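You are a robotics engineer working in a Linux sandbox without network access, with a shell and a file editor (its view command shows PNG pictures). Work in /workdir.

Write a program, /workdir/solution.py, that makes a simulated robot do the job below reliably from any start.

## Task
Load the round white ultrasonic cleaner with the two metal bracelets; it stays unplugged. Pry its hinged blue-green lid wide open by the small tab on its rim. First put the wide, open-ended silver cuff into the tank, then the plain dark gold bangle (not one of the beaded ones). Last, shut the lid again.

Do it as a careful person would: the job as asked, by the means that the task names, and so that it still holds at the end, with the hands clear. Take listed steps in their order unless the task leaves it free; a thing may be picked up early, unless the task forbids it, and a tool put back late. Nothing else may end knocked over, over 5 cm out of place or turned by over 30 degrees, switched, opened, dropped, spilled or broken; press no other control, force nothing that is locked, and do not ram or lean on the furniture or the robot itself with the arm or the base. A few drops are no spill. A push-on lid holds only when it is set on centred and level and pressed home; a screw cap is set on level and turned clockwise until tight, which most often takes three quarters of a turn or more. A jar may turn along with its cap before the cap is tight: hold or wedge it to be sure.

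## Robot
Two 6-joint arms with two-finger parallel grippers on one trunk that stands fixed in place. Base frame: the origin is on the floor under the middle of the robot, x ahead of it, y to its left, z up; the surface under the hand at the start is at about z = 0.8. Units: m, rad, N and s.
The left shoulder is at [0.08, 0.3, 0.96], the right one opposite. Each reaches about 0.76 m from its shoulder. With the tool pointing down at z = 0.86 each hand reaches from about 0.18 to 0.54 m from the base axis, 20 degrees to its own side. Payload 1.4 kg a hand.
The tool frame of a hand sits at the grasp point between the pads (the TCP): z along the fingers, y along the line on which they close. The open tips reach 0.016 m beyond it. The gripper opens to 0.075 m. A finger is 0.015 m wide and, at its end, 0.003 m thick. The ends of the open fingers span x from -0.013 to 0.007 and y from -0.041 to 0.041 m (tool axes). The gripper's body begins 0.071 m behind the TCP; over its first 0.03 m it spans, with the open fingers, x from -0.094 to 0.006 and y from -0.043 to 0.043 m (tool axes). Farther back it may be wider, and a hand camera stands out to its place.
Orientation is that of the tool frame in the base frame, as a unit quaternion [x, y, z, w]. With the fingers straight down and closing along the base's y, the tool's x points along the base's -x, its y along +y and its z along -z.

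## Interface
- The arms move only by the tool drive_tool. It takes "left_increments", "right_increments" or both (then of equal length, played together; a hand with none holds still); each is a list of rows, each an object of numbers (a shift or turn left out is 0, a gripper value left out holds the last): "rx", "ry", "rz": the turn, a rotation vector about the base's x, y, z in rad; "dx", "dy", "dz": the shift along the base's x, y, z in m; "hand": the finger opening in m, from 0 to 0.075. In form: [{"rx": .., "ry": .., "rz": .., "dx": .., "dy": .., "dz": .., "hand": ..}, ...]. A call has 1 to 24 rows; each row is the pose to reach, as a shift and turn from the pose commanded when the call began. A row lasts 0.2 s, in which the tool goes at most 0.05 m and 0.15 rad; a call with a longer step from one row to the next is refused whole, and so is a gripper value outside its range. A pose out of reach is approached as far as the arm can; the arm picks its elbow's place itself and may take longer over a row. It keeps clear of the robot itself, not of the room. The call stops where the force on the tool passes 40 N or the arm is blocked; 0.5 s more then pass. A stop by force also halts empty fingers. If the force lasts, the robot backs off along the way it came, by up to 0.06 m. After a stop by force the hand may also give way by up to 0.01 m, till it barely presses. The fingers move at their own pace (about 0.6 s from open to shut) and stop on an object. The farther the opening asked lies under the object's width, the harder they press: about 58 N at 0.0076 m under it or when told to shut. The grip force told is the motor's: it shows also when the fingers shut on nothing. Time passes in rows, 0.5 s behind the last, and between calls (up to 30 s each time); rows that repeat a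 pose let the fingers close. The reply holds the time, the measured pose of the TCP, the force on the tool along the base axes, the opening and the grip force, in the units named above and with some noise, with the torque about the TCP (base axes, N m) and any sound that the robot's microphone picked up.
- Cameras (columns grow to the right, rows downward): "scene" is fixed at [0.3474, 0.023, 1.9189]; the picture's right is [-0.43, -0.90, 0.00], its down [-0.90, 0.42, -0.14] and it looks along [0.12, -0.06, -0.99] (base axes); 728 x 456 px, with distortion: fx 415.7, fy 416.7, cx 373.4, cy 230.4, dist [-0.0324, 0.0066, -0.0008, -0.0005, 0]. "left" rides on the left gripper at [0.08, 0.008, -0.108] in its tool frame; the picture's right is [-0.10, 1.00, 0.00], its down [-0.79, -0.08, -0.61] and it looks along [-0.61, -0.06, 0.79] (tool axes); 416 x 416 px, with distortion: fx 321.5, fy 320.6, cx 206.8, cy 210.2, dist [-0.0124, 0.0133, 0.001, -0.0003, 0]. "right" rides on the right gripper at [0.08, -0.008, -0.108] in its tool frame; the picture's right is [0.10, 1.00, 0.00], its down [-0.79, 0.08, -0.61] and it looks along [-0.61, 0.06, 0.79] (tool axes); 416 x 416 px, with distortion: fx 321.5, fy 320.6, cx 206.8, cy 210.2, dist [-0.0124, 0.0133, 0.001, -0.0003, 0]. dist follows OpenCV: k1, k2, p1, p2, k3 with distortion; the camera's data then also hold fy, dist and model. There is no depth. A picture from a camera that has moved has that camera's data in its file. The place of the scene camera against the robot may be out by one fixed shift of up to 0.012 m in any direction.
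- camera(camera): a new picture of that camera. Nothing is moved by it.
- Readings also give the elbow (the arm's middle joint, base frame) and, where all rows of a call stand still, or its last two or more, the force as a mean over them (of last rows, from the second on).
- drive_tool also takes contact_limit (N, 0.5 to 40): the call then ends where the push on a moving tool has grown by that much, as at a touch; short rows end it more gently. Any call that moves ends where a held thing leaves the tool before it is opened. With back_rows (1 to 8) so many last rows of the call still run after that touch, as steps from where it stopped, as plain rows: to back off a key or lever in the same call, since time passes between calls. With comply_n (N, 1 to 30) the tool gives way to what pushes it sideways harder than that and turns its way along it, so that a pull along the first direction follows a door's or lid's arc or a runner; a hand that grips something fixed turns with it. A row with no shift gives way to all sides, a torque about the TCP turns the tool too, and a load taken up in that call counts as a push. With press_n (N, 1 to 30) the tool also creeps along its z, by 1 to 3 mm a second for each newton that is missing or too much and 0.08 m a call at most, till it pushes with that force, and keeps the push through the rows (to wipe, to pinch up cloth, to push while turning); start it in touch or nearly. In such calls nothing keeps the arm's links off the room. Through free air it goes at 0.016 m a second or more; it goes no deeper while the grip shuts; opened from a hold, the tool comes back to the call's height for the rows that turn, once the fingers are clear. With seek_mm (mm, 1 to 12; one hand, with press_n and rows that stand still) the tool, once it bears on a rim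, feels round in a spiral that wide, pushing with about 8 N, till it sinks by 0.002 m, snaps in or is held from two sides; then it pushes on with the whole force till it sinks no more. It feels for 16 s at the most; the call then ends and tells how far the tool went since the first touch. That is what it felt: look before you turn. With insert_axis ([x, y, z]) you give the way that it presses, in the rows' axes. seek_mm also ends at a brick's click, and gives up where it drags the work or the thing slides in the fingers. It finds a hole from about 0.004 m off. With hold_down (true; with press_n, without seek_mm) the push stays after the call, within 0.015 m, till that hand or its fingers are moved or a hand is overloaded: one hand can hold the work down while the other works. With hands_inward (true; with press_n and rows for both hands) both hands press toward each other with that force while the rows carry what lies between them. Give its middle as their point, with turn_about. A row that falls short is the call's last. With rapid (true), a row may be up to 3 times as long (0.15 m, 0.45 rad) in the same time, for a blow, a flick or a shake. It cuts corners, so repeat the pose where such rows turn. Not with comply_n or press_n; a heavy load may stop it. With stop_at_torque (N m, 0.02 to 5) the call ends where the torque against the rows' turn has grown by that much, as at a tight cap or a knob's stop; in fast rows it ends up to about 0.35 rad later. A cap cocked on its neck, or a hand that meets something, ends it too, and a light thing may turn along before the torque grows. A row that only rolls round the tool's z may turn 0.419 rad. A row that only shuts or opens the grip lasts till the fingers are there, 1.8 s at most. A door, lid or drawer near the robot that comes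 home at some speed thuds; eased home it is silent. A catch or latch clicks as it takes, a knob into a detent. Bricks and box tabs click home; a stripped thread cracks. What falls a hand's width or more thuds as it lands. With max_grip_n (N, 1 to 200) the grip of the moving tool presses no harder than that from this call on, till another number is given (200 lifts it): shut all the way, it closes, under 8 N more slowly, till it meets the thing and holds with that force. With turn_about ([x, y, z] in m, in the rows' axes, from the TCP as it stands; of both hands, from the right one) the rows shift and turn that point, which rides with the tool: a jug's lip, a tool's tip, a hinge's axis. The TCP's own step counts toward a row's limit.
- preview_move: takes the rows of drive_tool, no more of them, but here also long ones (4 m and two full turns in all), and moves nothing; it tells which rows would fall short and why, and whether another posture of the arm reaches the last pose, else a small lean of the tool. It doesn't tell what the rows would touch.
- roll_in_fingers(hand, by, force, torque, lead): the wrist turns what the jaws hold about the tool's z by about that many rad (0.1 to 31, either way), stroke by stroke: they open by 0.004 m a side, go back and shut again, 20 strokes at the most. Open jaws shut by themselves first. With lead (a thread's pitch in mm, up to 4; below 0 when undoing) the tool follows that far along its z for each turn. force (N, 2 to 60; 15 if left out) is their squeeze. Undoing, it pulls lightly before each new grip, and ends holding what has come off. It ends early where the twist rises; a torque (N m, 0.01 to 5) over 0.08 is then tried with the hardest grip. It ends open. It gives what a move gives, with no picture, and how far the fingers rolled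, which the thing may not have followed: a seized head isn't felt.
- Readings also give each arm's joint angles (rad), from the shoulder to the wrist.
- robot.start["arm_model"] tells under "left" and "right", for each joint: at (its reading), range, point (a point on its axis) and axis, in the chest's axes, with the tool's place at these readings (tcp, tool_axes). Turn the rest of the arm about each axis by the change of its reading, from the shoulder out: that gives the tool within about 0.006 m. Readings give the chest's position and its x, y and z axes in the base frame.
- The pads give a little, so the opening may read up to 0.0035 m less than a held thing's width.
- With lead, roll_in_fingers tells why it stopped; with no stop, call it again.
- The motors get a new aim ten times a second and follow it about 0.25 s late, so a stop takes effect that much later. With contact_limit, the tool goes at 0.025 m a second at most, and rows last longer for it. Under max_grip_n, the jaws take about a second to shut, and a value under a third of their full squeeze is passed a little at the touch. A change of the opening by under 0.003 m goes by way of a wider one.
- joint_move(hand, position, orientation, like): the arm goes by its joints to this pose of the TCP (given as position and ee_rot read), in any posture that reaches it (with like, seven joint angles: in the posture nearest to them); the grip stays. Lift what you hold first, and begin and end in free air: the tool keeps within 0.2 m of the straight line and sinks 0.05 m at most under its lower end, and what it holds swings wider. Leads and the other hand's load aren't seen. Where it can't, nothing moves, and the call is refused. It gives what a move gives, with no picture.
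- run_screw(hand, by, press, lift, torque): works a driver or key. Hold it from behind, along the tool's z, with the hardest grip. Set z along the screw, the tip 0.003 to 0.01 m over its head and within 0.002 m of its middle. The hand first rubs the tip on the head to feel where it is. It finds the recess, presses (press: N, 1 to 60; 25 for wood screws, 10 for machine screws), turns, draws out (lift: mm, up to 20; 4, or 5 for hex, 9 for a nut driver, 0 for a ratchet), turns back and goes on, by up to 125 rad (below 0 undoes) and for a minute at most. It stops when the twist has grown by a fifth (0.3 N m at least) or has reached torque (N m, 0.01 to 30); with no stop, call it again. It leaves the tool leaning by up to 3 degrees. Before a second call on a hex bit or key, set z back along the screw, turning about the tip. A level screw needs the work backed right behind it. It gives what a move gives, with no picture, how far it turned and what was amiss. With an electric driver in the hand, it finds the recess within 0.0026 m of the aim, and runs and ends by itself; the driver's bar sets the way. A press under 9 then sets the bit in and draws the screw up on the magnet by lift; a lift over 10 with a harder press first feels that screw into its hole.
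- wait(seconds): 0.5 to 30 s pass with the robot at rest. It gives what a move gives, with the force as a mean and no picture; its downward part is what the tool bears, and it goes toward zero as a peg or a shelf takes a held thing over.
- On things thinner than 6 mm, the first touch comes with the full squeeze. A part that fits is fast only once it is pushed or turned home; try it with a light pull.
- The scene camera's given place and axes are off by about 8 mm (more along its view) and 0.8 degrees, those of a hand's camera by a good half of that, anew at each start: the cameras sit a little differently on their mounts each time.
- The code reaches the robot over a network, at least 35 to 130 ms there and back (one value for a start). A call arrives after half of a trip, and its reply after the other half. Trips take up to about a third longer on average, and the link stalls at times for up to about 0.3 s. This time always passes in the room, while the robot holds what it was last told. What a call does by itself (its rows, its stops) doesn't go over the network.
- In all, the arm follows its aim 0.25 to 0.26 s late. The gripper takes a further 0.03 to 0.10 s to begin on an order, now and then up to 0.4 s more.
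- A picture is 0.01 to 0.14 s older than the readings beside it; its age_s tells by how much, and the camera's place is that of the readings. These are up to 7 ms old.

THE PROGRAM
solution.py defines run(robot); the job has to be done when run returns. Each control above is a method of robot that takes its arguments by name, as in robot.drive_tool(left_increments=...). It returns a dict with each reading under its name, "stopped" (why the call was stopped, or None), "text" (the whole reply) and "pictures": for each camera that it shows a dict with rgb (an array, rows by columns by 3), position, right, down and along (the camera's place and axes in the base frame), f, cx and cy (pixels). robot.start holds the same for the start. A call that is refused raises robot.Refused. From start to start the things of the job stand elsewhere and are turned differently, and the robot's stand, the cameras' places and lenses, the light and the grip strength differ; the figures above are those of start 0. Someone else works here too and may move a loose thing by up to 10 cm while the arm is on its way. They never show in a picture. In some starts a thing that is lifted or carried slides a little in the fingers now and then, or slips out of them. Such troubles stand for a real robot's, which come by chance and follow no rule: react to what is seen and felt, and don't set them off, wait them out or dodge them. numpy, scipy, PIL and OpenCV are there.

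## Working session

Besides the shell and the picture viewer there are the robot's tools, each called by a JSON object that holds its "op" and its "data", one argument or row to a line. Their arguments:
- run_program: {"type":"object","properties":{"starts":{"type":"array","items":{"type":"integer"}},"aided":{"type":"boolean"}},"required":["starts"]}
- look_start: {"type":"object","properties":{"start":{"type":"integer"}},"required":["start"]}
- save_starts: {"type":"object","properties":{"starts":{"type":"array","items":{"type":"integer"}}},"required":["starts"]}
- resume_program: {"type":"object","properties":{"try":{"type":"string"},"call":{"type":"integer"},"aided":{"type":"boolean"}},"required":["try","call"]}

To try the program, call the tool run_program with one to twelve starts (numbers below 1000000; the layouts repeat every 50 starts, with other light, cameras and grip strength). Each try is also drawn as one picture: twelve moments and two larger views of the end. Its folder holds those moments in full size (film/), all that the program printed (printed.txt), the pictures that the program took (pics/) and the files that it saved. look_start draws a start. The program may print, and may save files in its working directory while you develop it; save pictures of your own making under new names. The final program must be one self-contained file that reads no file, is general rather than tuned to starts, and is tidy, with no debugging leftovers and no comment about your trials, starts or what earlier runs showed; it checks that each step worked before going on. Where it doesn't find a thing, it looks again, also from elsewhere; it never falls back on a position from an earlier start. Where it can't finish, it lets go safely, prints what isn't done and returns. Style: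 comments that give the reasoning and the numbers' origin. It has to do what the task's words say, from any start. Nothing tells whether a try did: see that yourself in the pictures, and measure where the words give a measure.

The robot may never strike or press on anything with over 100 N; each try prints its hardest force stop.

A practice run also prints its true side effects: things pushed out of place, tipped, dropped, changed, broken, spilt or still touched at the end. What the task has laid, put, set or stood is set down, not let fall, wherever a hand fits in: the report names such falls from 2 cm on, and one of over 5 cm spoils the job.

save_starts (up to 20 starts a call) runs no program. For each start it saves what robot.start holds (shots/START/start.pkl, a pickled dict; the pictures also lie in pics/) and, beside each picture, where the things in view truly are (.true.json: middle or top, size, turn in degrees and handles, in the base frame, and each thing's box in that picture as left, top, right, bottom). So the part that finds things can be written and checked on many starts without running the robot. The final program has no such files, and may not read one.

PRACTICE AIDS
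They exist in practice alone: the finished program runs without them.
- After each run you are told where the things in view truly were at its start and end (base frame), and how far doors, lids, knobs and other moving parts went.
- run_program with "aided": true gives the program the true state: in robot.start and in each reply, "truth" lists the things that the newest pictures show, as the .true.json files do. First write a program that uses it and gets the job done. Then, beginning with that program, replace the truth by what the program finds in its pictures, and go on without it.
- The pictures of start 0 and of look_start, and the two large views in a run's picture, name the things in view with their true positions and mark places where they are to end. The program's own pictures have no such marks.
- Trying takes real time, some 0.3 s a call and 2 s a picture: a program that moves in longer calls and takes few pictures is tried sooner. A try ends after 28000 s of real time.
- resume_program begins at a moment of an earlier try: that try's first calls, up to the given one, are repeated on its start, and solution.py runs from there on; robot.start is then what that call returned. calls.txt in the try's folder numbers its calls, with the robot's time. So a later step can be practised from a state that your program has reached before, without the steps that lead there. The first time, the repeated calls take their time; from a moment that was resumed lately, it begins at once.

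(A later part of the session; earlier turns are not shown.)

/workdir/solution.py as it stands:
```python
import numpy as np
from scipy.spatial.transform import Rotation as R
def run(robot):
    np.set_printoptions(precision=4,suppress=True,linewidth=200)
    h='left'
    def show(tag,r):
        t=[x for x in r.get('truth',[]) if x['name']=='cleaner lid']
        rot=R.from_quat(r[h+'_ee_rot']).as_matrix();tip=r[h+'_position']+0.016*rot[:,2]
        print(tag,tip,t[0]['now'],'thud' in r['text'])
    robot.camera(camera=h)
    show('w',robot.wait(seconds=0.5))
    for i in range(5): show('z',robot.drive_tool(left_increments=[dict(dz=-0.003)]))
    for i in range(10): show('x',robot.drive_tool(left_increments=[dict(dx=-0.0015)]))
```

```bash
cd /workdir/dev; cat build.sh; cat p1_see.py
```

```text
cd /workdir/dev; cat p1_see.py p2_arm.py p3_job.py > ../solution.py; [ "$1" = final ] || cat p9_dev.py >> ../solution.py; python3 -m py_compile ../solution.py
"""Load the ultrasonic cleaner: pry the lid open, put in cuff and bangle, shut the lid.

The fixed camera tells where things are to about 2 cm, and the arms' readings are off by up
to 1.5 cm, while the lid's tab stands out by only 2 cm. So each contact is aimed with the
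hand's own camera, from close by and in the posture of the contact: the known outline of the
thing is fitted to the picture's edges, which gives its place against the fingertips.

Lengths are in m and angles in degrees, unless said otherwise.
"""
from collections import namedtuple
from itertools import combinations

import cv2
import numpy as np
from scipy.ndimage import maximum_filter
from scipy.spatial.transform import Rotation

# ------------------------------------------------------------------------------ the things
# Sizes were measured by fitting the outlines below to pictures taken from many sides.
BENCH = 0.80

# The cleaner's frame: origin on the bench under the tank's middle, x toward the hinge.
BODY_R, TANK_R = 0.0765, 0.064
FLOOR_Z, BAND_Z, RIM_Z, LID_Z = 0.055, 0.0985, 0.110, 0.1115
HINGE = np.array([0.085, 0, 0.115])
TAB = ([-0.097, -0.020, 0.1115], [-0.0725, 0.020, 0.1185])      # boxes: low and high corner
KNUCKLE = ([0.075, -0.019, 0.1115], [0.090, 0.019, 0.119])
CONSOLE = ([-0.1215, -0.053, 0.0005], [-0.0735, 0.053, 0.052])  # carries the start key
KEY, KEY_R = np.array([-0.100, 0, 0.0555]), 0.0085
DISPLAY = [(-0.1215, y, z) for y, z in
           ((-0.025, 0.0235), (0.025, 0.0235), (0.025, 0.041), (-0.025, 0.041))]
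TAB_END = HINGE[0] - TAB[0][0]                                  # from the hinge

# A bracelet lying flat: radius in the middle of its wall, height, and half the angle of its
# gap (rad). Its frame has the origin under its middle and x through the gap.
Bracelet = namedtuple("Bracelet", "name radius height gap")
CUFF = Bracelet("silver cuff", 0.0267, 0.024, 0.53)
BANGLE = Bracelet("gold bangle", 0.0307, 0.0135, 0.0)

TIP = np.array([0, 0, 0.016])  # the fingertips in the tool frame
UP = np.array([0.0, 0, 1])

Fit = namedtuple("Fit", "score rot pos")


class Trouble(Exception):
    """A step cannot be finished."""


# -------------------------------------------------------------------------------- geometry
def unit(v):
    return np.asarray(v, float) / np.linalg.norm(v)


def turn(vector):
    """Rotation matrix of a rotation vector (rad)."""
    return cv2.Rodrigues(np.asarray(vector, float))[0]


def turn_vector(rot):
    return Rotation.from_matrix(rot).as_rotvec()


def yawed(angle):
    return turn(UP * np.radians(angle))


def bearing(v):
    return np.degrees(np.arctan2(v[1], v[0]))


def level(angle):
    """The level unit vector of that bearing."""
    return yawed(angle)[:, 0]


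def wrapped(angle):
    return (angle + 180) % 360 - 180


def lid_frame(angle):
    """Turn and shift that take the shut lid to this opening, in the cleaner's frame."""
    rot = turn([0, np.radians(angle), 0])
    return rot, HINGE - rot @ HINGE


# -------------------------------------------------------------------------------- outlines
# An outline is a function of the eye's place in the thing's frame. It gives the edges seen
# from there as rows of a point and the edge's direction at that point.
NO_EDGES = np.zeros((0, 6))


def line(a, b, step):
    a, b = np.asarray(a, float), np.asarray(b, float)
    n = max(1, round(np.linalg.norm(b - a) / step))
    return np.c_[a + np.outer((np.arange(n) + 0.5) / n, b - a), np.tile(unit(b - a), (n, 1))]


def circle(radius, z, n, gap=0.0):
    a = gap + (np.arange(n) + 0.5) / n * 2 * (np.pi - gap)
    c, s = np.cos(a), np.sin(a)
    return np.c_[radius * c, radius * s, np.full(n, z), -s, c, np.zeros(n)]


def moved(edges, rot, pos):
    return np.c_[edges[:, :3] @ rot.T + pos, edges[:, 3:] @ rot.T]


def box_contour(box, eye, step, rounding=0.002):
    """The contour of a rounded box: the edges between a seen and an unseen face."""
    core = np.array(box) + [[rounding], [-rounding]]
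    seen = np.array([eye < core[0], eye > core[1]])
    edges = [NO_EDGES]
    for i, j in ((0, 1), (1, 2), (2, 0)):
        for u, v in ((0, 0), (0, 1), (1, 0), (1, 1)):
            if seen[u, i] != seen[v, j]:
                ends = core.copy()
                ends[:, i], ends[:, j] = core[u, i], core[v, j]
                out = unit(np.cross(ends[1] - ends[0], eye - ends[0]))
                out *= np.sign(out @ (ends[0] - core.mean(0)))
                edges.append(line(*(ends + rounding * out), step))
    return np.vstack(edges)


def flanks(radius, low, high, eye, step, gap=0.0):
    """The two upright contour lines of a cylinder."""
    edges, distance = [NO_EDGES], np.hypot(*eye[:2])
    for side in (-1, 1) if distance > radius else ():
        a = np.arctan2(eye[1], eye[0]) + side * np.arccos(radius / distance)
        if np.cos(a) <= np.cos(gap):
            foot = radius * level(np.degrees(a))
            edges.append(line(foot + low * UP, foot + high * UP, step))
    return np.vstack(edges)


def behind_box(edges, box, eye):
    core = np.array(box) + [[0.002], [-0.002]]  # shrunk, or it would hide its own contour
    cuts = (core[:, None] - edges[:, :3]) / (eye - edges[:, :3] + 1e-12)
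    return np.maximum(cuts.min(0).max(1), 0) < cuts.max(0).min(1)


def behind_wall(edges, radius, height, eye, gap=0.0):
    """Which edges an upright round wall hides."""
    points = edges[:, :3]
    ray = eye - points
    a = (ray[:, :2] ** 2).sum(1) + 1e-12
    b = (points[:, :2] * ray[:, :2]).sum(1)
    root = b * b - a * ((points[:, :2] ** 2).sum(1) - radius ** 2)
    hidden = np.zeros(len(edges), bool)
    for side in (-1, 1):
        along = (side * np.sqrt(np.abs(root)) - b) / a
        x, y, z = (points + along[:, None] * ray).T
        hidden |= (root > 0) & (along > 0) & (z > 0) & (z < height) & (abs(np.arctan2(y, x)) >= gap)
    return hidden


def bracelet_outline(kind):
    radius, height, gap = kind.radius, kind.height, kind.gap

    def outline(eye):
        rims = np.vstack([circle(radius, z, 48, gap) for z in (0, height)])
        # The wall is 1.4 mm thick at its rims and bulges between them. The near half shows
        # its outer face, the far half its inner one.
        near = rims[:, :2] @ eye[:2] > radius ** 2
        rims[:, :2] *= 1 + np.where(near, 0.0007, -0.0007)[:, None] / radius
        edges = [rims, flanks(radius + 0.0018, 0.002, height - 0.002, eye, 0.003, gap)]
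        for end in (-gap, gap) if gap else ():
            foot = radius * level(np.degrees(end))
            edges.append(line(foot + 0.001 * UP, foot + (height - 0.001) * UP, 0.003))
        edges = np.vstack(edges)
        return edges[~behind_wall(edges, radius, height, eye, 1.04 * gap)]
    return outline


def lid_outline(angle):
    rot, pos = lid_frame(angle)
    disc = circle(BODY_R + 0.0005, LID_Z, 80)
    disc = disc[abs(disc[:, 1]) > 0.021]  # tab and knuckle cover the rest

    def outline(eye):
        eye = rot.T @ (eye - pos)
        edges = np.vstack([disc, box_contour(TAB, eye, 0.003), box_contour(KNUCKLE, eye, 0.01)])
        return moved(edges[~behind_box(edges, TAB, eye)], rot, pos)
    return outline


def cleaner_outline(angle):
    """The cleaner with its lid at that angle; with None, the lid is left out."""
    def outline(eye):
        edges = [box_contour(CONSOLE, eye, 0.005, 0.005), flanks(BODY_R, 0.02, BAND_Z, eye, 0.008),
                 moved(circle(KEY_R, 0, 10), np.eye(3), KEY), circle(BODY_R, BAND_Z, 32)]
        if eye[0] < -0.16 and eye[2] < 0.4:  # from in front, not from high above
            edges += [line(DISPLAY[i - 1], DISPLAY[i], 0.007) for i in range(4)]
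        if eye[2] > 0.15:  # the tank's mouth also shows through the shut lid
            edges.append(circle(TANK_R, RIM_Z, 32 if angle == 0 else 72))
        if angle != 0:
            edges.append(circle(BODY_R, RIM_Z, 40))
        if angle is not None:
            edges.append(lid_outline(angle)(eye))
        edges = np.vstack(edges)
        hidden = behind_wall(edges, BODY_R - 0.004, RIM_Z - 0.003, eye)
        return edges[~hidden & ~behind_box(edges, CONSOLE, eye)]
    return outline


def fingers_outline(opening):
    """The ends of both fingers in the tool frame (mm; y counts from the pad's face)."""
    strokes = ([(5, 2.5, 14), (5, 3.6, 10), (5, 7.1, -10), (5, 15.1, -30)],
               [(4, 0.1, 15.7), (-2, 0, 15.5), (-5, -0.5, 14), (-13, -0.5, 1)],
               [(5, 0.4, 16), (5, 0.7, 16), (5, 1.0, 16), (5, 1.3, 16), (5, 1.6, 16)])
    edges = np.vstack([line(a, b, 2) for s in strokes for a, b in zip(s, s[1:])])
    edges[:, :3] = edges[:, :3] / 1000 + [0, opening / 2, 0]
    both = np.vstack([edges, edges * [1, -1, 1, 1, -1, 1]])
    return lambda eye: both


# -------------------------------------------------------------------------------- pictures
class View:
    """One picture, prepared for fitting outlines.

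    A score is the mean agreement of an outline with the picture's edges: about 1 on sharp
    edges of the right direction, and about 0 on plain ground as well as in clutter.
    """

    def __init__(self, picture, eye=None, axes=None, zoom=1):
        self.eye = np.array(picture["position"], float) if eye is None else eye
        self.axes = np.array([picture[k] for k in ("right", "down", "along")]) if axes is None else axes
        lens = np.array([[picture["f"], 0, picture["cx"]],
                         [0, picture.get("fy", picture["f"]), picture["cy"]], [0, 0, 1]])
        self.lens = np.array([[zoom, 0, (zoom - 1) / 2], [0, zoom, (zoom - 1) / 2], [0, 0, 1]]) @ lens
        rows, columns = picture["rgb"].shape[:2]
        maps = cv2.initUndistortRectifyMap(lens, np.array(picture.get("dist", [0] * 5), float), None,
                                           self.lens, (columns * zoom, rows * zoom), cv2.CV_32FC1)
        self.rgb = cv2.remap(picture["rgb"], *maps, cv2.INTER_CUBIC, borderMode=cv2.BORDER_REPLICATE)

        # Logarithms make the edges independent of exposure and colour cast; the 30 keeps the
        # grain of dark parts small.
        log = cv2.GaussianBlur(np.log(self.rgb.astype("f4") + 30), (0, 0), 1.0)
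        red, green, blue = cv2.split(log)
        self.tones = np.dstack([log.mean(2), 2 * (green - red), 1.5 * (green - blue)])
        gx, gy = cv2.Sobel(self.tones, -1, 1, 0) / 8, cv2.Sobel(self.tones, -1, 0, 1) / 8
        # An edge is kept as its doubled direction, so that it doesn't matter which side is the
        # brighter. Slopes under 2 % a pixel fade out as grain, strong ones all count alike.
        energy = cv2.GaussianBlur((gx * gx + gy * gy).sum(2), (0, 0), 2.0) + 0.02 ** 2
        edges = np.dstack([(gx * gx - gy * gy).sum(2), 2 * (gx * gy).sum(2)]) / energy[..., None]
        self.edges = edges / np.sqrt(np.maximum(np.linalg.norm(edges, axis=2, keepdims=True), 1))
        self.free = np.ones(self.rgb.shape[:2], np.uint8)
        self.blurred = {}

    def hide(self, points):
        """Leave out the part of the picture that the hull of these points covers."""
        hull = cv2.convexHull(self.project(points).astype(np.int32))
        cv2.fillConvexPoly(self.free, hull, 0)
        cv2.polylines(self.free, [hull], True, 0, 8)
        self.edges *= self.free[..., None]
        self.blurred = {}

    def project(self, points):
        q = (points - self.eye) @ (self.lens @ self.axes).T
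        return q[..., :2] / np.maximum(q[..., 2:], 1e-3)

    @staticmethod
    def sample(image, pixels):
        flat = np.clip(pixels, -9, 9999).astype("f4").reshape(-1, pixels.shape[-2], 2)
        return cv2.remap(image, flat, None, cv2.INTER_LINEAR).reshape(pixels.shape[:-1] + image.shape[2:])

    def trace(self, points, directions):
        """Where edges lie in the picture, and their normals there."""
        pixels = self.project(points)
        d = self.project(points + 1e-4 * directions) - pixels
        return pixels, d[..., ::-1] * [1, -1] / (np.linalg.norm(d, axis=-1, keepdims=True) + 1e-12)

    def support(self, pixels, normals, blur=0):
        if blur not in self.blurred:
            self.blurred[blur] = cv2.GaussianBlur(self.edges, (0, 0), blur) if blur else self.edges
        found = self.sample(self.blurred[blur], pixels)
        nx, ny = normals[..., 0], normals[..., 1]
        return found[..., 0] * (nx * nx - ny * ny) + found[..., 1] * 2 * nx * ny

    def placed(self, outline, rot, pos):
        edges = moved(outline(rot.T @ (self.eye - pos)), rot, pos)
        return edges[:, :3], edges[:, 3:]

    def score(self, outline, rot, pos, blur=0):
        pixels, normals = self.trace(*self.placed(outline, rot, pos))
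        # A small visible part matches too easily, so it can't earn the full score.
        count = max(self.sample(self.free, pixels).sum(), 0.5 * len(pixels))
        return self.support(pixels, normals, blur).sum() / count

    def refine(self, outline, rot, pos, spread, sway, reaches=(8, 6, 5, 4, 3, 3, 2, 2, 2), about=None):
        """Draw the outline onto the nearest edges, which are sought within fewer and fewer pixels.

        Spread and sway tell how far it is likely to be shifted and turned from the pose `about`.
        """
        rot0, pos0 = about or (rot, pos)
        doubt = np.r_[spread * np.ones(3), np.radians(sway) * np.ones(3)]
        for reach in reaches:
            points, directions = self.placed(outline, rot, pos)
            pixels, normals = self.trace(points, directions)
            steps = np.arange(-2 * reach, 2 * reach + 0.1, 0.5)
            found = self.support(pixels[:, None] + steps[:, None] * normals[:, None], normals[:, None])
            found = found * np.exp(-0.5 * (steps / (1.5 * reach)) ** 2)
            miss = steps[found.argmax(1)]
            weight = np.clip(found.max(1), 0, 1) ** 2 / (1 + (miss / (0.6 * reach)) ** 2)
            slope = np.stack([((self.project(points + 1e-5 * a) - pixels) * normals).sum(1) / 1e-5
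                              for a in np.eye(3)], 1)
            slope = np.c_[slope, np.cross(points - pos, slope)]
            hold = (1.5 * reach / doubt) ** 2
            strayed = np.r_[pos - pos0, turn_vector(rot @ rot0.T)]
            step = np.linalg.solve(slope.T @ (slope * weight[:, None]) + np.diag(hold),
                                   slope.T @ (weight * miss) - hold * strayed)
            rot, pos = turn(step[3:]) @ rot, pos + step[:3]
        return Fit(self.score(outline, rot, pos), rot, pos)

    def fit(self, outline, rot, pos, spread, sway):
        """The best pose near a guess: scatter poses over blurred edges, then refine the best few."""
        dice = np.random.default_rng(0)
        points, directions = self.placed(outline, rot, pos)
        thin = 1 + len(points) // 130
        middle = points.mean(0)
        points, directions = points[::thin] - middle, directions[::thin]
        turns, places = np.eye(3)[None], middle[None]
        for copies, shift, swing, blur in ((16000, 1.0, 1.0, 7), (20, 0.2, 0.4, 5), (15, 0.1, 0.3, 3)):
            noise = dice.normal(size=(2, copies * len(places), 3))
            swings = Rotation.from_rotvec(noise[0] * np.radians(sway) * swing).as_matrix()
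            turns = swings @ turns.repeat(copies, 0)
            places = places.repeat(copies, 0) + noise[1] * spread * shift
            across = turns.transpose(0, 2, 1)
            pixels, normals = self.trace(points @ across + places[:, None], directions @ across)
            best = np.argsort(-self.support(pixels, normals, blur).mean(1))[:300]
            turns, places, pixels = turns[best], places[best], pixels[best]
        picks = []
        for i in range(len(places)):
            if len(picks) < 10 and all(np.linalg.norm(pixels[i] - pixels[j], axis=1).mean() > 5 for j in picks):
                picks.append(i)
        return best_of(self.refine(outline, turns[i] @ rot, places[i] + turns[i] @ (pos - middle),
                                   spread, sway, about=(rot, pos)) for i in picks)

    def scan(self, edges, step, count):
        """The places on the bench, within the arms' reach, where these round edges match best."""
        x, y = np.meshgrid(np.arange(0.26, 0.78, step), np.arange(-0.55, 0.55, step), indexing="ij")
        grid = np.dstack([x, y, np.full_like(x, BENCH)])
        blur = 0.4 * step * self.lens[0, 0] / (self.eye[2] - BENCH)  # bridges the grid's gaps
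        scores = np.array([self.support(*self.trace(row[:, None] + edges[:, :3], edges[:, 3:]), blur).mean(1)
                           for row in grid])
        peaks = (scores == maximum_filter(scores, round(0.045 / step))) & (scores > 0.1)
        return grid[peaks][np.argsort(-scores[peaks])[:count]]

    def tone(self, points):
        """Brightness, green over red and green over blue at these points, as logarithms.

        They count from the white bench, which makes up the picture's brightest quarter.
        """
        tones = self.tones[::8, ::8].reshape(-1, 3)
        bench = np.median(tones[tones[:, 0] >= np.percentile(tones[:, 0], 75)], axis=0)
        return self.sample(self.tones, self.project(points)) - bench


def best_of(fits):
    return max(fits, key=lambda fit: fit.score)


def best_yaw(view, outline, rot, pos, step, blur=0):
    """The turn of a thing about its own upright axis that suits the picture best."""
    return max((rot @ yawed(a) for a in np.arange(0, 360, step)),
               key=lambda r: view.score(outline, r, pos, blur))
```

```bash
cd /workdir/dev; cat p2_arm.py
```

```text
# ------------------------------------------------------------------------------------ arms
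# A hand's pose is six numbers: the place of its fingertips, the bearing toward which the
# fingers lean, their tilt (0 is straight down, 90 level) and their roll.
TILT, ROLL = 4, 5


def hand_pose(tip, heading, tilt, roll=0.0):
    return np.r_[tip, heading, tilt, roll]


def attitude(pose):
    heading, tilt, roll = pose[3:]
    return yawed(heading) @ turn([0, np.pi - np.radians(tilt), 0]) @ yawed(roll)


def backed(pose, back=0.0, up=0.0):
    return pose + np.r_[up * UP - back * level(pose[3]), 0, 0, 0]


def hand_hulls(opening):
    """Convex pieces of the fingers and their rail in the tool frame, as measured in side views."""
    end = [(5, 0, 16), (5, 2, 16), (-5, 0, 16), (-13, 0, 1), (5, 7, -10), (5, 0, -10)]
    root = [(-13, 0, 1), (5, 7, -10), (5, 30, -62), (5, 0, -62), (-70, 0, -40), (-90, 0, -62)]
    rail = [(6, y, z) for y in (-70, 70) for z in (-58, -90)]
    return [(np.array(piece) / 1000 + [0, opening / 2, 0]) * [1, side, 1]
            for piece in (end, root) for side in (-1, 1)] + [np.array(rail) / 1000]


def hand_points(pose, opening):
    """Points all over the hand in this pose, its camera included."""
    camera = np.array([(x, y, z) for x in (0.006, 0.1) for y in (-0.03, 0.03) for z in (-0.1, -0.14)])
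    points = np.vstack([np.linspace(a, b, 9) for hull in hand_hulls(opening) + [camera]
                        for a, b in combinations(hull, 2)])
    return (points - TIP) @ attitude(pose).T + pose[:3]


class Arm:
    JOINTS = [0, 1, 3, 4, 5, 6]  # the third of the seven readings is a dummy
    LAG = np.array([0.002, 0.010, 0.008, 0.005, 0.003, 0.004])  # rad by which friction holds each back

    def __init__(self, robot, side):
        self.robot, self.side, self.sign = robot, side, 1 if side == "left" else -1
        model = robot.start["arm_model"][side]
        chest = np.array(robot.start["chest position"])
        self.home = np.array(model["at"])[self.JOINTS]
        self.limits = np.array(model["range"])[self.JOINTS] + [0.02, -0.02]
        self.points = np.array(model["point"])[self.JOINTS] + chest
        self.axes = np.array([unit(model["axis"][j]) for j in self.JOINTS])
        self.home_rot = Rotation.from_matrix(np.array(model["tool_axes"]).T).as_matrix()
        self.home_tip = np.array(model["tcp"]) + chest + self.home_rot @ TIP
        # Keep the elbow bent by 0.2 rad: a straight arm has no hold along its length.
        upper, fore = (unit(v) for v in np.diff(self.points[1:4], axis=0))
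        self.limits[2, 0] = self.home[2] - np.arccos(upper @ fore) + 0.2
        # Beside the shoulder, where the arm hides nothing of the bench from the fixed camera.
        self.parking = hand_pose([0.20, 0.50 * self.sign, 0.97], 55 * self.sign, 0)
        self.still = True
        self.read(robot.start)
        self.adopt_reading()
        self.calibrate_camera(robot.start["pictures"][side])

    def read(self, reply):
        self.rot = Rotation.from_quat(reply[self.side + "_ee_rot"]).as_matrix()
        self.tcp = np.array(reply[self.side + "_position"])
        self.tip = self.tcp + self.rot @ TIP
        self.opening = reply[self.side + "_grip_width"]

    def adopt_reading(self):
        """At the start and after a stop, the commanded pose is the measured one."""
        along = self.rot[:, 2]
        heading = bearing(along) if along[2] > -0.99 else wrapped(bearing(self.rot[:, 1]) - 90)
        tilt = bearing([-along[2], along @ level(heading)])
        rest = attitude(hand_pose(self.tip, heading, tilt)).T @ self.rot
        self.aim = hand_pose(self.tip, heading, tilt, bearing(rest[:, 0]))
        self.command = self.rot, self.tcp
        self.angles, self.lead = self.solve(self.aim)[0], np.zeros(6)

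    # ---- reach
    def outward(self, point):
        """The bearing of a point from the shoulder."""
        return bearing(point - self.points[0])

    def forward(self, angles):
        rot, pos, points, axes = np.eye(3), np.zeros(3), [], []
        for point, axis, change in zip(self.points, self.axes, angles - self.home):
            points.append(rot @ point + pos)
            axes.append(rot @ axis)
            joint = turn(axis * change)
            rot, pos = rot @ joint, pos + rot @ (point - joint @ point)
        return rot @ self.home_tip + pos, rot @ self.home_rot, np.array(points), np.array(axes)

    def solve(self, pose):
        """Joint angles for a pose, and whether they reach it."""
        angles, goal = self.home, attitude(pose)
        for _ in range(25):
            tip, rot, points, axes = self.forward(angles)
            miss = np.r_[pose[:3] - tip, 0.2 * turn_vector(goal @ rot.T)]  # 0.2: the hand's length
            if np.linalg.norm(miss) < 1e-4:
                return angles, True
            slope = np.c_[np.cross(axes, tip - points), 0.2 * axes]
            step = np.linalg.solve(slope @ slope.T + 1e-4 * np.eye(6), slope @ miss)
            angles = np.clip(angles + step / max(1, 2 * abs(step).max()), *self.limits.T)
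        return angles, False

    def leaned(self, pose, spare=0.0):
        """The pose, tilted as much more as it takes to reach `spare` beyond it; None if too far."""
        beyond = np.r_[spare * level(self.outward(pose[:3])), 0, 0, 0]
        for more in range(30):
            tilted = pose + more * np.eye(6)[TILT]
            if self.solve(tilted + beyond)[1]:
                return tilted
        return None

    def within_reach(self, pose):
        for short in (0, 0.005, 0.01, 0.02):
            nearer = self.leaned(pose - np.r_[short * level(self.outward(pose[:3])), 0, 0, 0])
            if nearer is not None:
                return nearer
        raise Trouble(f"the {self.side} hand cannot reach {pose[:3].round(2)}")

    # ---- moves
    def commands_through(self, poses, pace):
        """Turn and place of the TCP for each row. Each joint is led by as much as it will lag."""
        steps = []
        for a, b in zip([self.aim] + poses, poses):
            n = 1 + int(max(np.linalg.norm((b - a)[:3]) / pace, abs(b - a)[3:].max() / 6))
            steps += map(self.within_reach, np.linspace(a, b, n + 1)[1:])
        commands = [self.command]
        for self.aim in steps:
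            angles = self.solve(self.aim)[0]
            change, self.angles = angles - self.angles, angles
            self.lead = np.clip(self.lead + 5 * change, -self.LAG, self.LAG)
            tip, _, points, axes = self.forward(angles)
            rot = turn(self.lead @ axes) @ attitude(self.aim)
            tcp = self.aim[:3] + self.lead @ np.cross(axes, tip - points) - rot @ TIP
            rot0, tcp0 = commands[-1]
            swing, shift = turn_vector(rot @ rot0.T), tcp - tcp0
            # Keep to a row's limits, and slow down where a stretched elbow would have to whip round.
            n = 1 + int(max(np.linalg.norm(shift) / 0.048, np.linalg.norm(swing) / 0.14,
                            abs(change).max() / (6 * pace)))
            commands += [(turn(swing * i / n) @ rot0, tcp0 + shift * i / n) for i in range(1, n + 1)]
        return commands[1:]

    def follow(self, poses, pace=0.035, opening=None):
        """Go through these poses by at most `pace` a row."""
        commands = self.commands_through(poses, pace)
        hand = {} if opening is None else {"hand": opening}
        for first in range(0, len(commands), 24):
            part, (rot0, tcp0) = commands[first:first + 24], self.command
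            changes = [np.r_[tcp - tcp0, turn_vector(rot @ rot0.T)].tolist() for rot, tcp in part]
            rows = [dict(zip(("dx", "dy", "dz", "rx", "ry", "rz"), change), **hand) for change in changes]
            reply = self.robot.drive_tool(**{self.side + "_increments": rows})
            self.read(reply)
            self.command, self.still = part[-1], False
            if reply["stopped"]:
                self.adopt_reading()
                raise Trouble(f"the {self.side} hand {reply['stopped']}")

    def rest(self):
        """The soft arm swings on after a move, most when stretched: wait till it is still."""
        for _ in range(3):
            if self.still:
                break
            before = self.tip
            self.read(self.robot.wait(seconds=0.5))
            self.still = np.linalg.norm(self.tip - before) < 0.003

    def settle(self, pose, tries=3, landing=False):
        """Go to a pose, then aim past it by what the joints' friction has left over.

        In a landing, too low is as good as right: it only means a light touch.
        """
        self.follow([pose], 0.012)
        for _ in range(tries):
            self.rest()
            miss = pose[:3] - self.tip
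            if landing:
                miss[2] = min(miss[2], 0)
            if np.linalg.norm(miss) < 0.003:
                break
            # The cap keeps the push at a few newtons where the tips already bear on something.
            past = np.clip(self.aim[:3] + 0.8 * miss - pose[:3], -0.012, 0.012)
            self.follow([np.r_[pose[:3] + past, self.aim[3:]]], 0.004)

    def travel(self, pose, opening=None):
        """Go to a pose by way of a height at which hand and load clear the cleaner's body."""
        lifted = [backed(p, up=max(0, BENCH + 0.16 - p[2])) for p in (self.aim, pose)]
        self.follow(lifted + [pose], opening=opening)

    def grip(self, opening):
        self.follow([self.aim], opening=opening)

    def park(self):
        if not np.allclose(self.aim[:3], self.parking[:3]):
            self.travel(self.parking)

    # ---- the hand's camera
    def calibrate_camera(self, picture):
        """The camera sits some millimetres off its stated place: the fingers in it tell how far."""
        view = View(picture)
        fingers = view.fit(fingers_outline(self.opening), self.rot, self.tcp, 0.004, 0.3)
        shift = self.tcp - fingers.pos if fingers.score > 0.7 else 0
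        self.camera_place = self.rot.T @ (view.eye + shift - self.tcp)
        self.camera_axes = view.axes @ self.rot

    def look(self):
        self.rest()
        picture = self.robot.camera(camera=self.side)["pictures"][self.side]
        view = View(picture, self.tcp + self.rot @ self.camera_place, self.camera_axes @ self.rot.T)
        for hull in hand_hulls(self.opening):
            view.hide(hull @ self.rot.T + self.tcp)
        return view

    def righted(self, fit):
        """A standing thing that seems to lean shows how the hand leans against its readings.

        Turning the fit back about the fingertips gives the way that they truly have to go.
        """
        back = turn(np.cross(fit.rot[:, 2], UP))
        return Fit(fit.score, yawed(bearing(back @ fit.rot[:, 0])), self.tip + back @ (fit.pos - self.tip))
```

```bash
cd /workdir/dev; cat p3_job.py; cat p9_dev.py
```

```text
# --------------------------------------------------------------------------------- finding
def lid_angle(view, cleaner, angles):
    return max(angles, key=lambda angle: view.score(lid_outline(angle), cleaner.rot, cleaner.pos))


def covered(view, cleaner):
    """Whether the front of the tank's mouth has the lid's green (0.45) or the steel's (under 0)."""
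    front = moved(circle(0.05, RIM_Z, 20, gap=2.4), cleaner.rot, cleaner.pos)[:, :3]
    return np.median(view.tone(front)[:, 1]) > 0.2


def find_cleaner(view, sway, known=None):
    """The cleaner and its lid's angle, seen from above: rims give the place, console the turn."""
    def drawn_on(angle, rot, pos):
        return view.refine(cleaner_outline(angle), rot, pos, [0.01, 0.01, 0.003 * sway],
                           [sway, sway, 5], (5, 4, 3, 2, 2))

    found = []
    for place in view.scan(np.vstack([circle(BODY_R, RIM_Z, 30), circle(TANK_R, RIM_Z, 30)]), 0.005, 3):
        rot = known.rot if known else best_yaw(view, cleaner_outline(0), np.eye(3), place, 6, 2)
        fit = drawn_on(None if known else 0, rot, place)
        # The lid rests either shut or, held by its hinge's friction, more than half open.
        angles = [0] if covered(view, fit) else range(45, 101)
        fit = drawn_on(lid_angle(view, fit, angles), fit.rot, fit.pos)
        found.append((fit, lid_angle(view, fit, angles)))
    return max(found, key=lambda pair: pair[0].score)


def tank_pattern(view, cleaner):
    """The fine detail seen through the tank's mouth, on a 2 mm grid; the bare tank has none."""
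    x, y = np.meshgrid(*[np.arange(-0.056, 0.057, 0.002)] * 2)
    inside = (np.hypot(x, y) < TANK_R - 0.008).astype("f4")
    bright = view.tone(cleaner.pos + np.dstack([x, y, np.full_like(x, RIM_Z)]))[..., 0]
    fine, coarse = (cv2.GaussianBlur(bright * inside, (0, 0), s) / (cv2.GaussianBlur(inside, (0, 0), s) + 1e-6)
                    for s in (0.7, 3))
    return (fine - coarse)[inside > 0]


def find_bracelets(view, kind, cleaner):
    """Smooth-walled rings of this kind on the bench, seen from above; the likeliest first."""
    def match(model, place):
        ring, whole = bracelet_outline(model._replace(gap=0)), bracelet_outline(model)
        spread = [0.01, 0.01, 0.001]
        fit = best_of(view.refine(ring, np.eye(3), place + nudge, spread, 0.3, (3, 2, 1.5))
                      for nudge in np.vstack([np.zeros(3), circle(0.003, 0, 4)[:, :3]]))
        if model.gap:
            rot = best_yaw(view, whole, fit.rot, fit.pos, 15)
            fit = view.refine(whole, rot, fit.pos, spread, [0.3, 0.3, 10], (2, 1.5))
        return fit

    found = []
    for place in view.scan(np.vstack([circle(0.0285, z, 24) for z in (0, 0.02)]), 0.003, 10):
        if np.linalg.norm((place - cleaner.pos)[:2]) > BODY_R + 0.015:
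            fit, other = match(kind, place), match(BANGLE if kind is CUFF else CUFF, place)
            bright, *colour = view.tone(place + circle(0.044, 0, 48)[:, :3]).T
            bare = np.mean((bright > -0.55) & (np.abs(colour).max(0) < 0.15))  # bench, lit or shaded
            # It counts less if the other bracelet suits it better, or if it is amid clutter.
            score = fit.score - 2 * max(0, other.score - fit.score) - 0.4 * max(0, 0.5 - bare)
            found.append(fit._replace(score=score))
    return sorted(found, key=lambda fit: -fit.score)


# -------------------------------------------------------------------------------- planning
FORK = 0.05         # finger opening that cages the 40 x 7 mm tab loosely at any slant
STRADDLE = 0.04     # one finger near a bracelet's middle, the other outside its wall
RELEASE = 0.014     # frees a bracelet's wall and still fits into the tank
CARRY_TILT = 30     # keeps the fingers' broad backs 3 cm off the open lid
WIDE_OPEN = 95      # 5 short of the hinge's stop, against which the cleaner would be shoved


def fork_pose(arm, cleaner, angle, shutting, back=0.0, slack=0.0):
    """The open hand round the lid's tab, with the lower finger `slack` short of bearing it.

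    The higher the lid, the more the hand comes from the side: from in front the arm could not
    get its upper finger behind the tab.
    """
    lid = cleaner.rot @ lid_frame(angle)[0]
    tab = cleaner.pos + cleaner.rot @ HINGE + lid @ [-0.170, 0, -0.005 - slack]  # 12 mm in from its end
    # The hinge holds the lid above about 55 degrees and lets it sink below that. So in shutting,
    # first the upper finger belongs at the tab, to pull, and then the lower one, to ease it home.
    pulling = np.clip((angle - 15) / 30, 0, 1) if shutting else 0
    pose = hand_pose(tab, bearing(cleaner.rot[:, 0]) - (22 + 0.26 * angle) * arm.sign, 76)
    for _ in range(2):  # once more, since the reach may change the tilt
        across = attitude(hand_pose(tab, *pose[3:ROLL])).T @ lid[:, 2] * arm.sign
        pose[ROLL] = wrapped(bearing(across) - 90)
        gape = attitude(pose)[:, 1] * arm.sign * FORK
        deeper = lid @ ([0.005, 0, 0] - (gape @ lid) * [1, 1, 0])
        pose[:3] = tab + gape / 2 + pulling * deeper - back * attitude(pose)[:, 2]
        leaned = arm.leaned(pose, 0.003)
        pose = pose if leaned is None else leaned
    return pose


def clearance(points, cleaner):
    """How near these points come to the cleaner, its console or its open lid."""
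    p = (points - cleaner.pos) @ cleaner.rot
    body = np.maximum(np.hypot(p[:, 0], p[:, 1]) - BODY_R, p[:, 2] - RIM_Z)
    console = np.maximum(CONSOLE[0] - p, p - CONSOLE[1]).max(1)
    q = p - HINGE - [0.005, 0, HINGE[0]]
    lid = np.maximum(np.hypot(q[:, 1], q[:, 2]) - BODY_R, abs(q[:, 0]) - 0.01)
    return min(body.min(), console.min(), lid.min())


def pinch_pose(arm, kind, ring, cleaner, gap_known=True):
    """Where to pinch a bracelet's wall: away from its gap, with room for the hand."""
    options = []
    for side in (-90, 90):
        for swing in range(-60, 61, 15):
            heading = arm.outward(ring.pos) + swing
            # The tilted pads meet the wall 4 mm behind their tips.
            tip = ring.pos + kind.radius * level(heading + side) + 0.004 * level(heading) + 0.3 * kind.height * UP
            pose = arm.leaned(hand_pose(tip, heading, CARRY_TILT), 0.005)
            if pose is None:
                continue
            hand = hand_points(pose, STRADDLE)
            room = min(clearance(hand + up * UP, cleaner) for up in (0, 0.05, 0.1, 0.15))
            from_gap = abs(wrapped(heading + side - bearing(ring.rot[:, 0]))) if kind.gap and gap_known else 180
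            # Each shortfall counts in units of what is still harmless.
            faults = [(0.035 - room) / 0.015, (100 - from_gap) / 25, (pose[TILT] - CARRY_TILT) / 8, abs(swing) / 60]
            options.append(((np.maximum(faults, 0) ** 4).sum() - 0.01 * room, pose))
    if not options:
        raise Trouble(f"the {kind.name} is out of reach")
    return min(options, key=lambda option: option[0])[1]


def tank_pose(arm, kind, held, cleaner, bed):
    """The pose that centres bracelet and fingers in the tank, with the bracelet at height `bed`."""
    middle = cleaner.pos + bed * UP
    pose = arm.leaned(hand_pose(middle + 0.015 * UP, arm.outward(middle), CARRY_TILT), 0.018)
    if pose is None:
        raise Trouble("the tank is out of reach")
    pose[:3] = 0
    ring = np.vstack([circle(kind.radius + 0.002, z, 24) for z in (0, kind.height)])
    ring = moved(ring, held.rot, held.pos - TIP)[:, :3] @ attitude(pose).T
    hand = hand_points(pose, RELEASE)
    lowest = min(ring[:, 2].min(), 0)
    inside = np.vstack([ring, hand[hand[:, 2] - lowest < RIM_Z - bed + 0.005]])
    inside = inside[np.linalg.norm(inside, axis=1) < 0.11]  # the camera stays outside
    pose[:3] = middle - np.r_[cv2.minEnclosingCircle(1000 * inside[:, :2].astype("f4"))[0], 1000 * lowest] / 1000
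    return pose


# --------------------------------------------------------------------------------- the job
class Job:
    def __init__(self, robot):
        self.robot = robot
        self.arms = [Arm(robot, "left"), Arm(robot, "right")]
        self.scene = self.cleaner = self.lid = self.tank = None
        self.scene_error = np.zeros(3)

    def nearest_arm(self, point):
        return min(self.arms, key=lambda arm: np.linalg.norm(point - arm.points[0]))

    def persist(self, action, done):
        """Repeat a step till the fixed camera shows it done."""
        for _ in range(6):
            if done():
                return
            try:
                action()
            except Trouble as trouble:
                print(f"Looking again: {trouble}.")
            self.survey()
        if not done():
            raise Trouble("six attempts failed")

    # ---- looking
    def survey(self):
        for arm in self.arms:
            arm.park()
        self.scene = View(self.robot.camera(camera="scene")["pictures"]["scene"], zoom=2)
        fit, self.lid = find_cleaner(self.scene)
        self.tank = tank_pattern(self.scene, fit)
        self.cleaner = fit._replace(pos=fit.pos + self.scene_error)

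    @staticmethod
    def sight_cleaner(arm, view, outline, guess, spread):
        fit = view.fit(outline, guess.rot, guess.pos, spread, 3)
        if fit.score < 0.55:
            raise Trouble("the cleaner is not where it was seen")
        return arm.righted(fit)

    @staticmethod
    def sight_bracelet(arm, kind, guess, spread):
        view, outline = arm.look(), bracelet_outline(kind)
        fit = view.fit(bracelet_outline(kind._replace(gap=0)), guess.rot, guess.pos, [spread, spread, 0.008], 3)
        if kind.gap:
            fit = view.refine(outline, best_yaw(view, outline, fit.rot, fit.pos, 5), fit.pos,
                              0.003, [2, 2, 10], (4, 3, 2, 2))
        if fit.score < 0.6:
            raise Trouble(f"the {kind.name} is not where it was seen")
        return arm.righted(fit)

    @staticmethod
    def sight_held(arm, view, kind, held):
        """How the bracelet now sits in the hand (tool frame); it may have slid."""
        fit = view.fit(bracelet_outline(kind), arm.rot @ held.rot, arm.tcp + arm.rot @ held.pos, 0.005, 7)
        if fit.score > 0.6:
            return Fit(fit.score, arm.rot.T @ fit.rot, arm.rot.T @ (fit.pos - arm.tcp))
        if arm.opening < 0.001:
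            raise Trouble(f"the {kind.name} is not in the hand")
        return held

    # ---- the lid
    def swing_lid(self, goal):
        arm, cleaner, start = self.nearest_arm(self.cleaner.pos), self.cleaner, self.lid

        def fork(angle, back=0.0, slack=0.0):
            return fork_pose(arm, cleaner, angle, goal < start, back, slack)

        # At a raised lid the camera sees nothing of the body.
        outline, slack = (cleaner_outline(start), 0.012) if start < 30 else (lid_outline(start), 0.002)
        arm.travel(fork(start, 0.11), opening=FORK)
        cleaner = self.sight_cleaner(arm, arm.look(), outline, cleaner, 0.016)
        if start < 30:
            self.scene_error += (cleaner.pos - self.cleaner.pos) * [1, 1, 0]
        try:
            arm.settle(fork(start, 0.05 if start < 30 else 0.085, slack), tries=1)
            cleaner = self.sight_cleaner(arm, arm.look(), outline, cleaner, 0.008)
            arm.settle(fork(start, 0, slack), tries=1)
            if goal > start:
                arm.follow([fork(a) for a in np.linspace(start, goal, 17)], 0.012)
            else:
                arm.look()
                arm.follow([fork(a) for a in np.linspace(start, min(start, 12), 15)], 0.012)
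                cleaner = self.sight_cleaner(arm, arm.look(), cleaner_outline(None), cleaner, 0.01)
                arm.follow([fork(0), fork(0, 0, 0.016)], 0.003)
        finally:
            arm.follow([arm.aim - np.r_[0.08 * attitude(arm.aim)[:, 2], 0, 0, 0]], 0.015)
        arm.look()

    def open_lid(self):
        self.persist(lambda: self.swing_lid(WIDE_OPEN), lambda: self.lid > WIDE_OPEN - 10)

    def shut_lid(self):
        self.persist(lambda: self.swing_lid(0), lambda: self.lid < 10)

    # ---- the bracelets
    def approach(self, kind):
        """Bring the open fingers over a bracelet; gives the arm, the bracelet and the pinch."""
        ring = find_bracelets(self.scene, kind, self.cleaner.pos - self.scene_error)[0]
        ring = ring._replace(pos=ring.pos + self.scene_error)
        arm = self.nearest_arm(ring.pos)
        arm.travel(backed(pinch_pose(arm, kind, ring, self.cleaner, False), 0.035, 0.065), opening=STRADDLE)
        ring = self.sight_bracelet(arm, kind, ring, 0.02)
        pinch = pinch_pose(arm, kind, ring, self.cleaner)
        arm.settle(backed(pinch, 0.015, 0.04), tries=1)
        closer = self.sight_bracelet(arm, kind, ring, 0.008)
        pinch[:3] += closer.pos - ring.pos
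        return arm, closer, pinch

    def carry_in(self, arm, kind, held, pinch):
        arm.follow([backed(pinch, 0, 0.025)], 0.012)
        held = self.sight_held(arm, arm.look(), kind, held)
        # Aim a little under the floor, or under the top of the cuff, so that it is set down.
        bed = FLOOR_Z - 0.003 if kind is CUFF else FLOOR_Z + CUFF.height - 0.008
        depth = RIM_Z - bed
        hover = backed(tank_pose(arm, kind, held, self.cleaner, bed), 0.03, depth + 0.035)
        lifted = backed(pinch, 0, hover[2] - pinch[2])
        before_lid = backed(lifted, max(0, (lifted - hover)[:3] @ self.cleaner.rot[:, 0]))
        arm.follow([lifted, before_lid, hover], 0.03)
        view = arm.look()
        held = self.sight_held(arm, view, kind, held)
        cleaner = self.sight_cleaner(arm, view, cleaner_outline(self.lid), self.cleaner, 0.016)
        inside = tank_pose(arm, kind, held, cleaner, bed)
        arm.settle(backed(inside, 0, depth + 0.012), tries=1, landing=True)
        arm.settle(inside, tries=1, landing=True)
        arm.grip(RELEASE)
        arm.follow([backed(inside, 0, depth + 0.04)], 0.015)

    def transfer(self, kind):
        arm, ring, pinch = self.approach(kind)
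        arm.follow([backed(pinch, 0, 0.028)], 0.012)
        arm.settle(pinch, landing=True)
        arm.rest()
        held = Fit(0, arm.rot.T @ ring.rot, arm.rot.T @ (ring.pos - arm.tcp))
        arm.grip(0)
        self.carry_in(arm, kind, held, pinch)

    def load(self, kind):
        before = self.tank
        self.persist(lambda: self.transfer(kind), lambda: self.tank_change(before) > 0.038)

    def tank_change(self, before):
        return np.percentile(abs(self.tank - before), 97)


def run(robot):
    job = Job(robot)
    job.survey()
    job.open_lid()
    job.load(CUFF)
    job.load(BANGLE)
    job.shut_lid()


# ---- development logging (not part of the final program)
import pickle, time
_run = run
_LOG = []
def _wrap(cls, name, fmt):
    f = getattr(cls, name)
    def g(self, *a, **k):
        r = f(self, *a, **k); fmt(self, r, *a, **k); return r
    setattr(cls, name, g)
_TXT = []
def _say(*a): _TXT.append(' '.join(map(str, a)))
_N = [0]
def _draw(v, f, outline, rot, pos, *a, **k):
    im = cv2.resize(v.rgb, None, fx=2, fy=2, interpolation=cv2.INTER_CUBIC)
    for u in v.project(v.placed(outline, f.rot, f.pos)[0]):
        cv2.circle(im, tuple((np.clip(u * 2 + .5, -99, 9999) * 4).astype(int).tolist()), 7, (255, 0, 0), -1, cv2.LINE_AA, 2)
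    _N[0] += 1; nm = outline.__qualname__.split('_')[0]
    cv2.putText(im, f'{f.score:.2f}', (10, 800), 0, 2, (255, 255, 0), 4)
    cv2.imwrite(f'fit{_N[0]:02d}_{nm}.jpg', im[..., ::-1])
    _say('   FIT', _N[0], nm, round(f.score, 2), ((f.pos - pos) * 1000).round(1), np.degrees(turn_vector(f.rot @ rot.T)).round(1))
_wrap(View, 'fit', _draw)
_T = {}
def _truth():
    l, c = _T.get('cleaner lid'), _T.get('ultrasonic cleaner')
    return f" | lid {l['now']} " + ' '.join(_new(n[0], f"{_T[n]['centre']}{_T[n].get('yaw')}/{_T[n].get('tilt')}") for n in ('ultrasonic cleaner', 'silver cuff', 'gold bangle') if n in _T) if l and c else ''
_O = {}
def _new(k, v):
    o = _O.get(k); _O[k] = v; return '' if o == v else k + v
_wrap(Arm, 'follow', lambda s, r, *a, **k: _say(s.side[0], 'aim', s.aim[:3].round(3), s.aim[3:].round(0), 'err', ((s.tip - s.aim[:3]) * 1000).round(0), 'w', s.opening, _truth()))
_wrap(Job, 'tank_change', lambda s, r, *a: r and (_say('   tank', r), print('t%.3f' % r, end=' ')))
_wrap(Job, 'survey', lambda s, r, *a: (_say('   survey', s.lid, s.cleaner.score, s.cleaner.pos), print('L%d' % s.lid, end=' ')))
_wrap(Arm, 'rest', lambda s, r: _say('   rest', ((s.tip - s.aim[:3]) * 1000).round(0)))
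class _Robot:
    def __init__(s, r): s._r = r; s.start = r.start; s.Refused = r.Refused; s.n = 0
    def __getattr__(s, name):
        def call(**k):
            r = getattr(s._r, name)(**k); s.n += 1; _LOG.append((name, k, r))
            for t in r.get('truth', []): _T[t['name']] = t
            x = [l for l in r['text'].split('\n') if not l.startswith(('left', 'right', 'chest', 'time', 'truth', 'taken'))]
            if x: _say('   !!', s.n, x); print('!!', s.n, str(x)[:150])
            if name == 'camera': _say('   cam', s.n, k['camera'], _truth())
            return r
        return call
def run(robot):
    np.set_printoptions(suppress=True, linewidth=200)
    _LOG.append(('start', {}, robot.start))
    for t in robot.start.get('truth', []): _T[t['name']] = t
    try: _run(_Robot(robot))
    finally:
        pickle.dump(_LOG, open('log.pkl', 'wb')); open('trace.txt', 'w').write('\n'.join(_TXT) + '\n')
```

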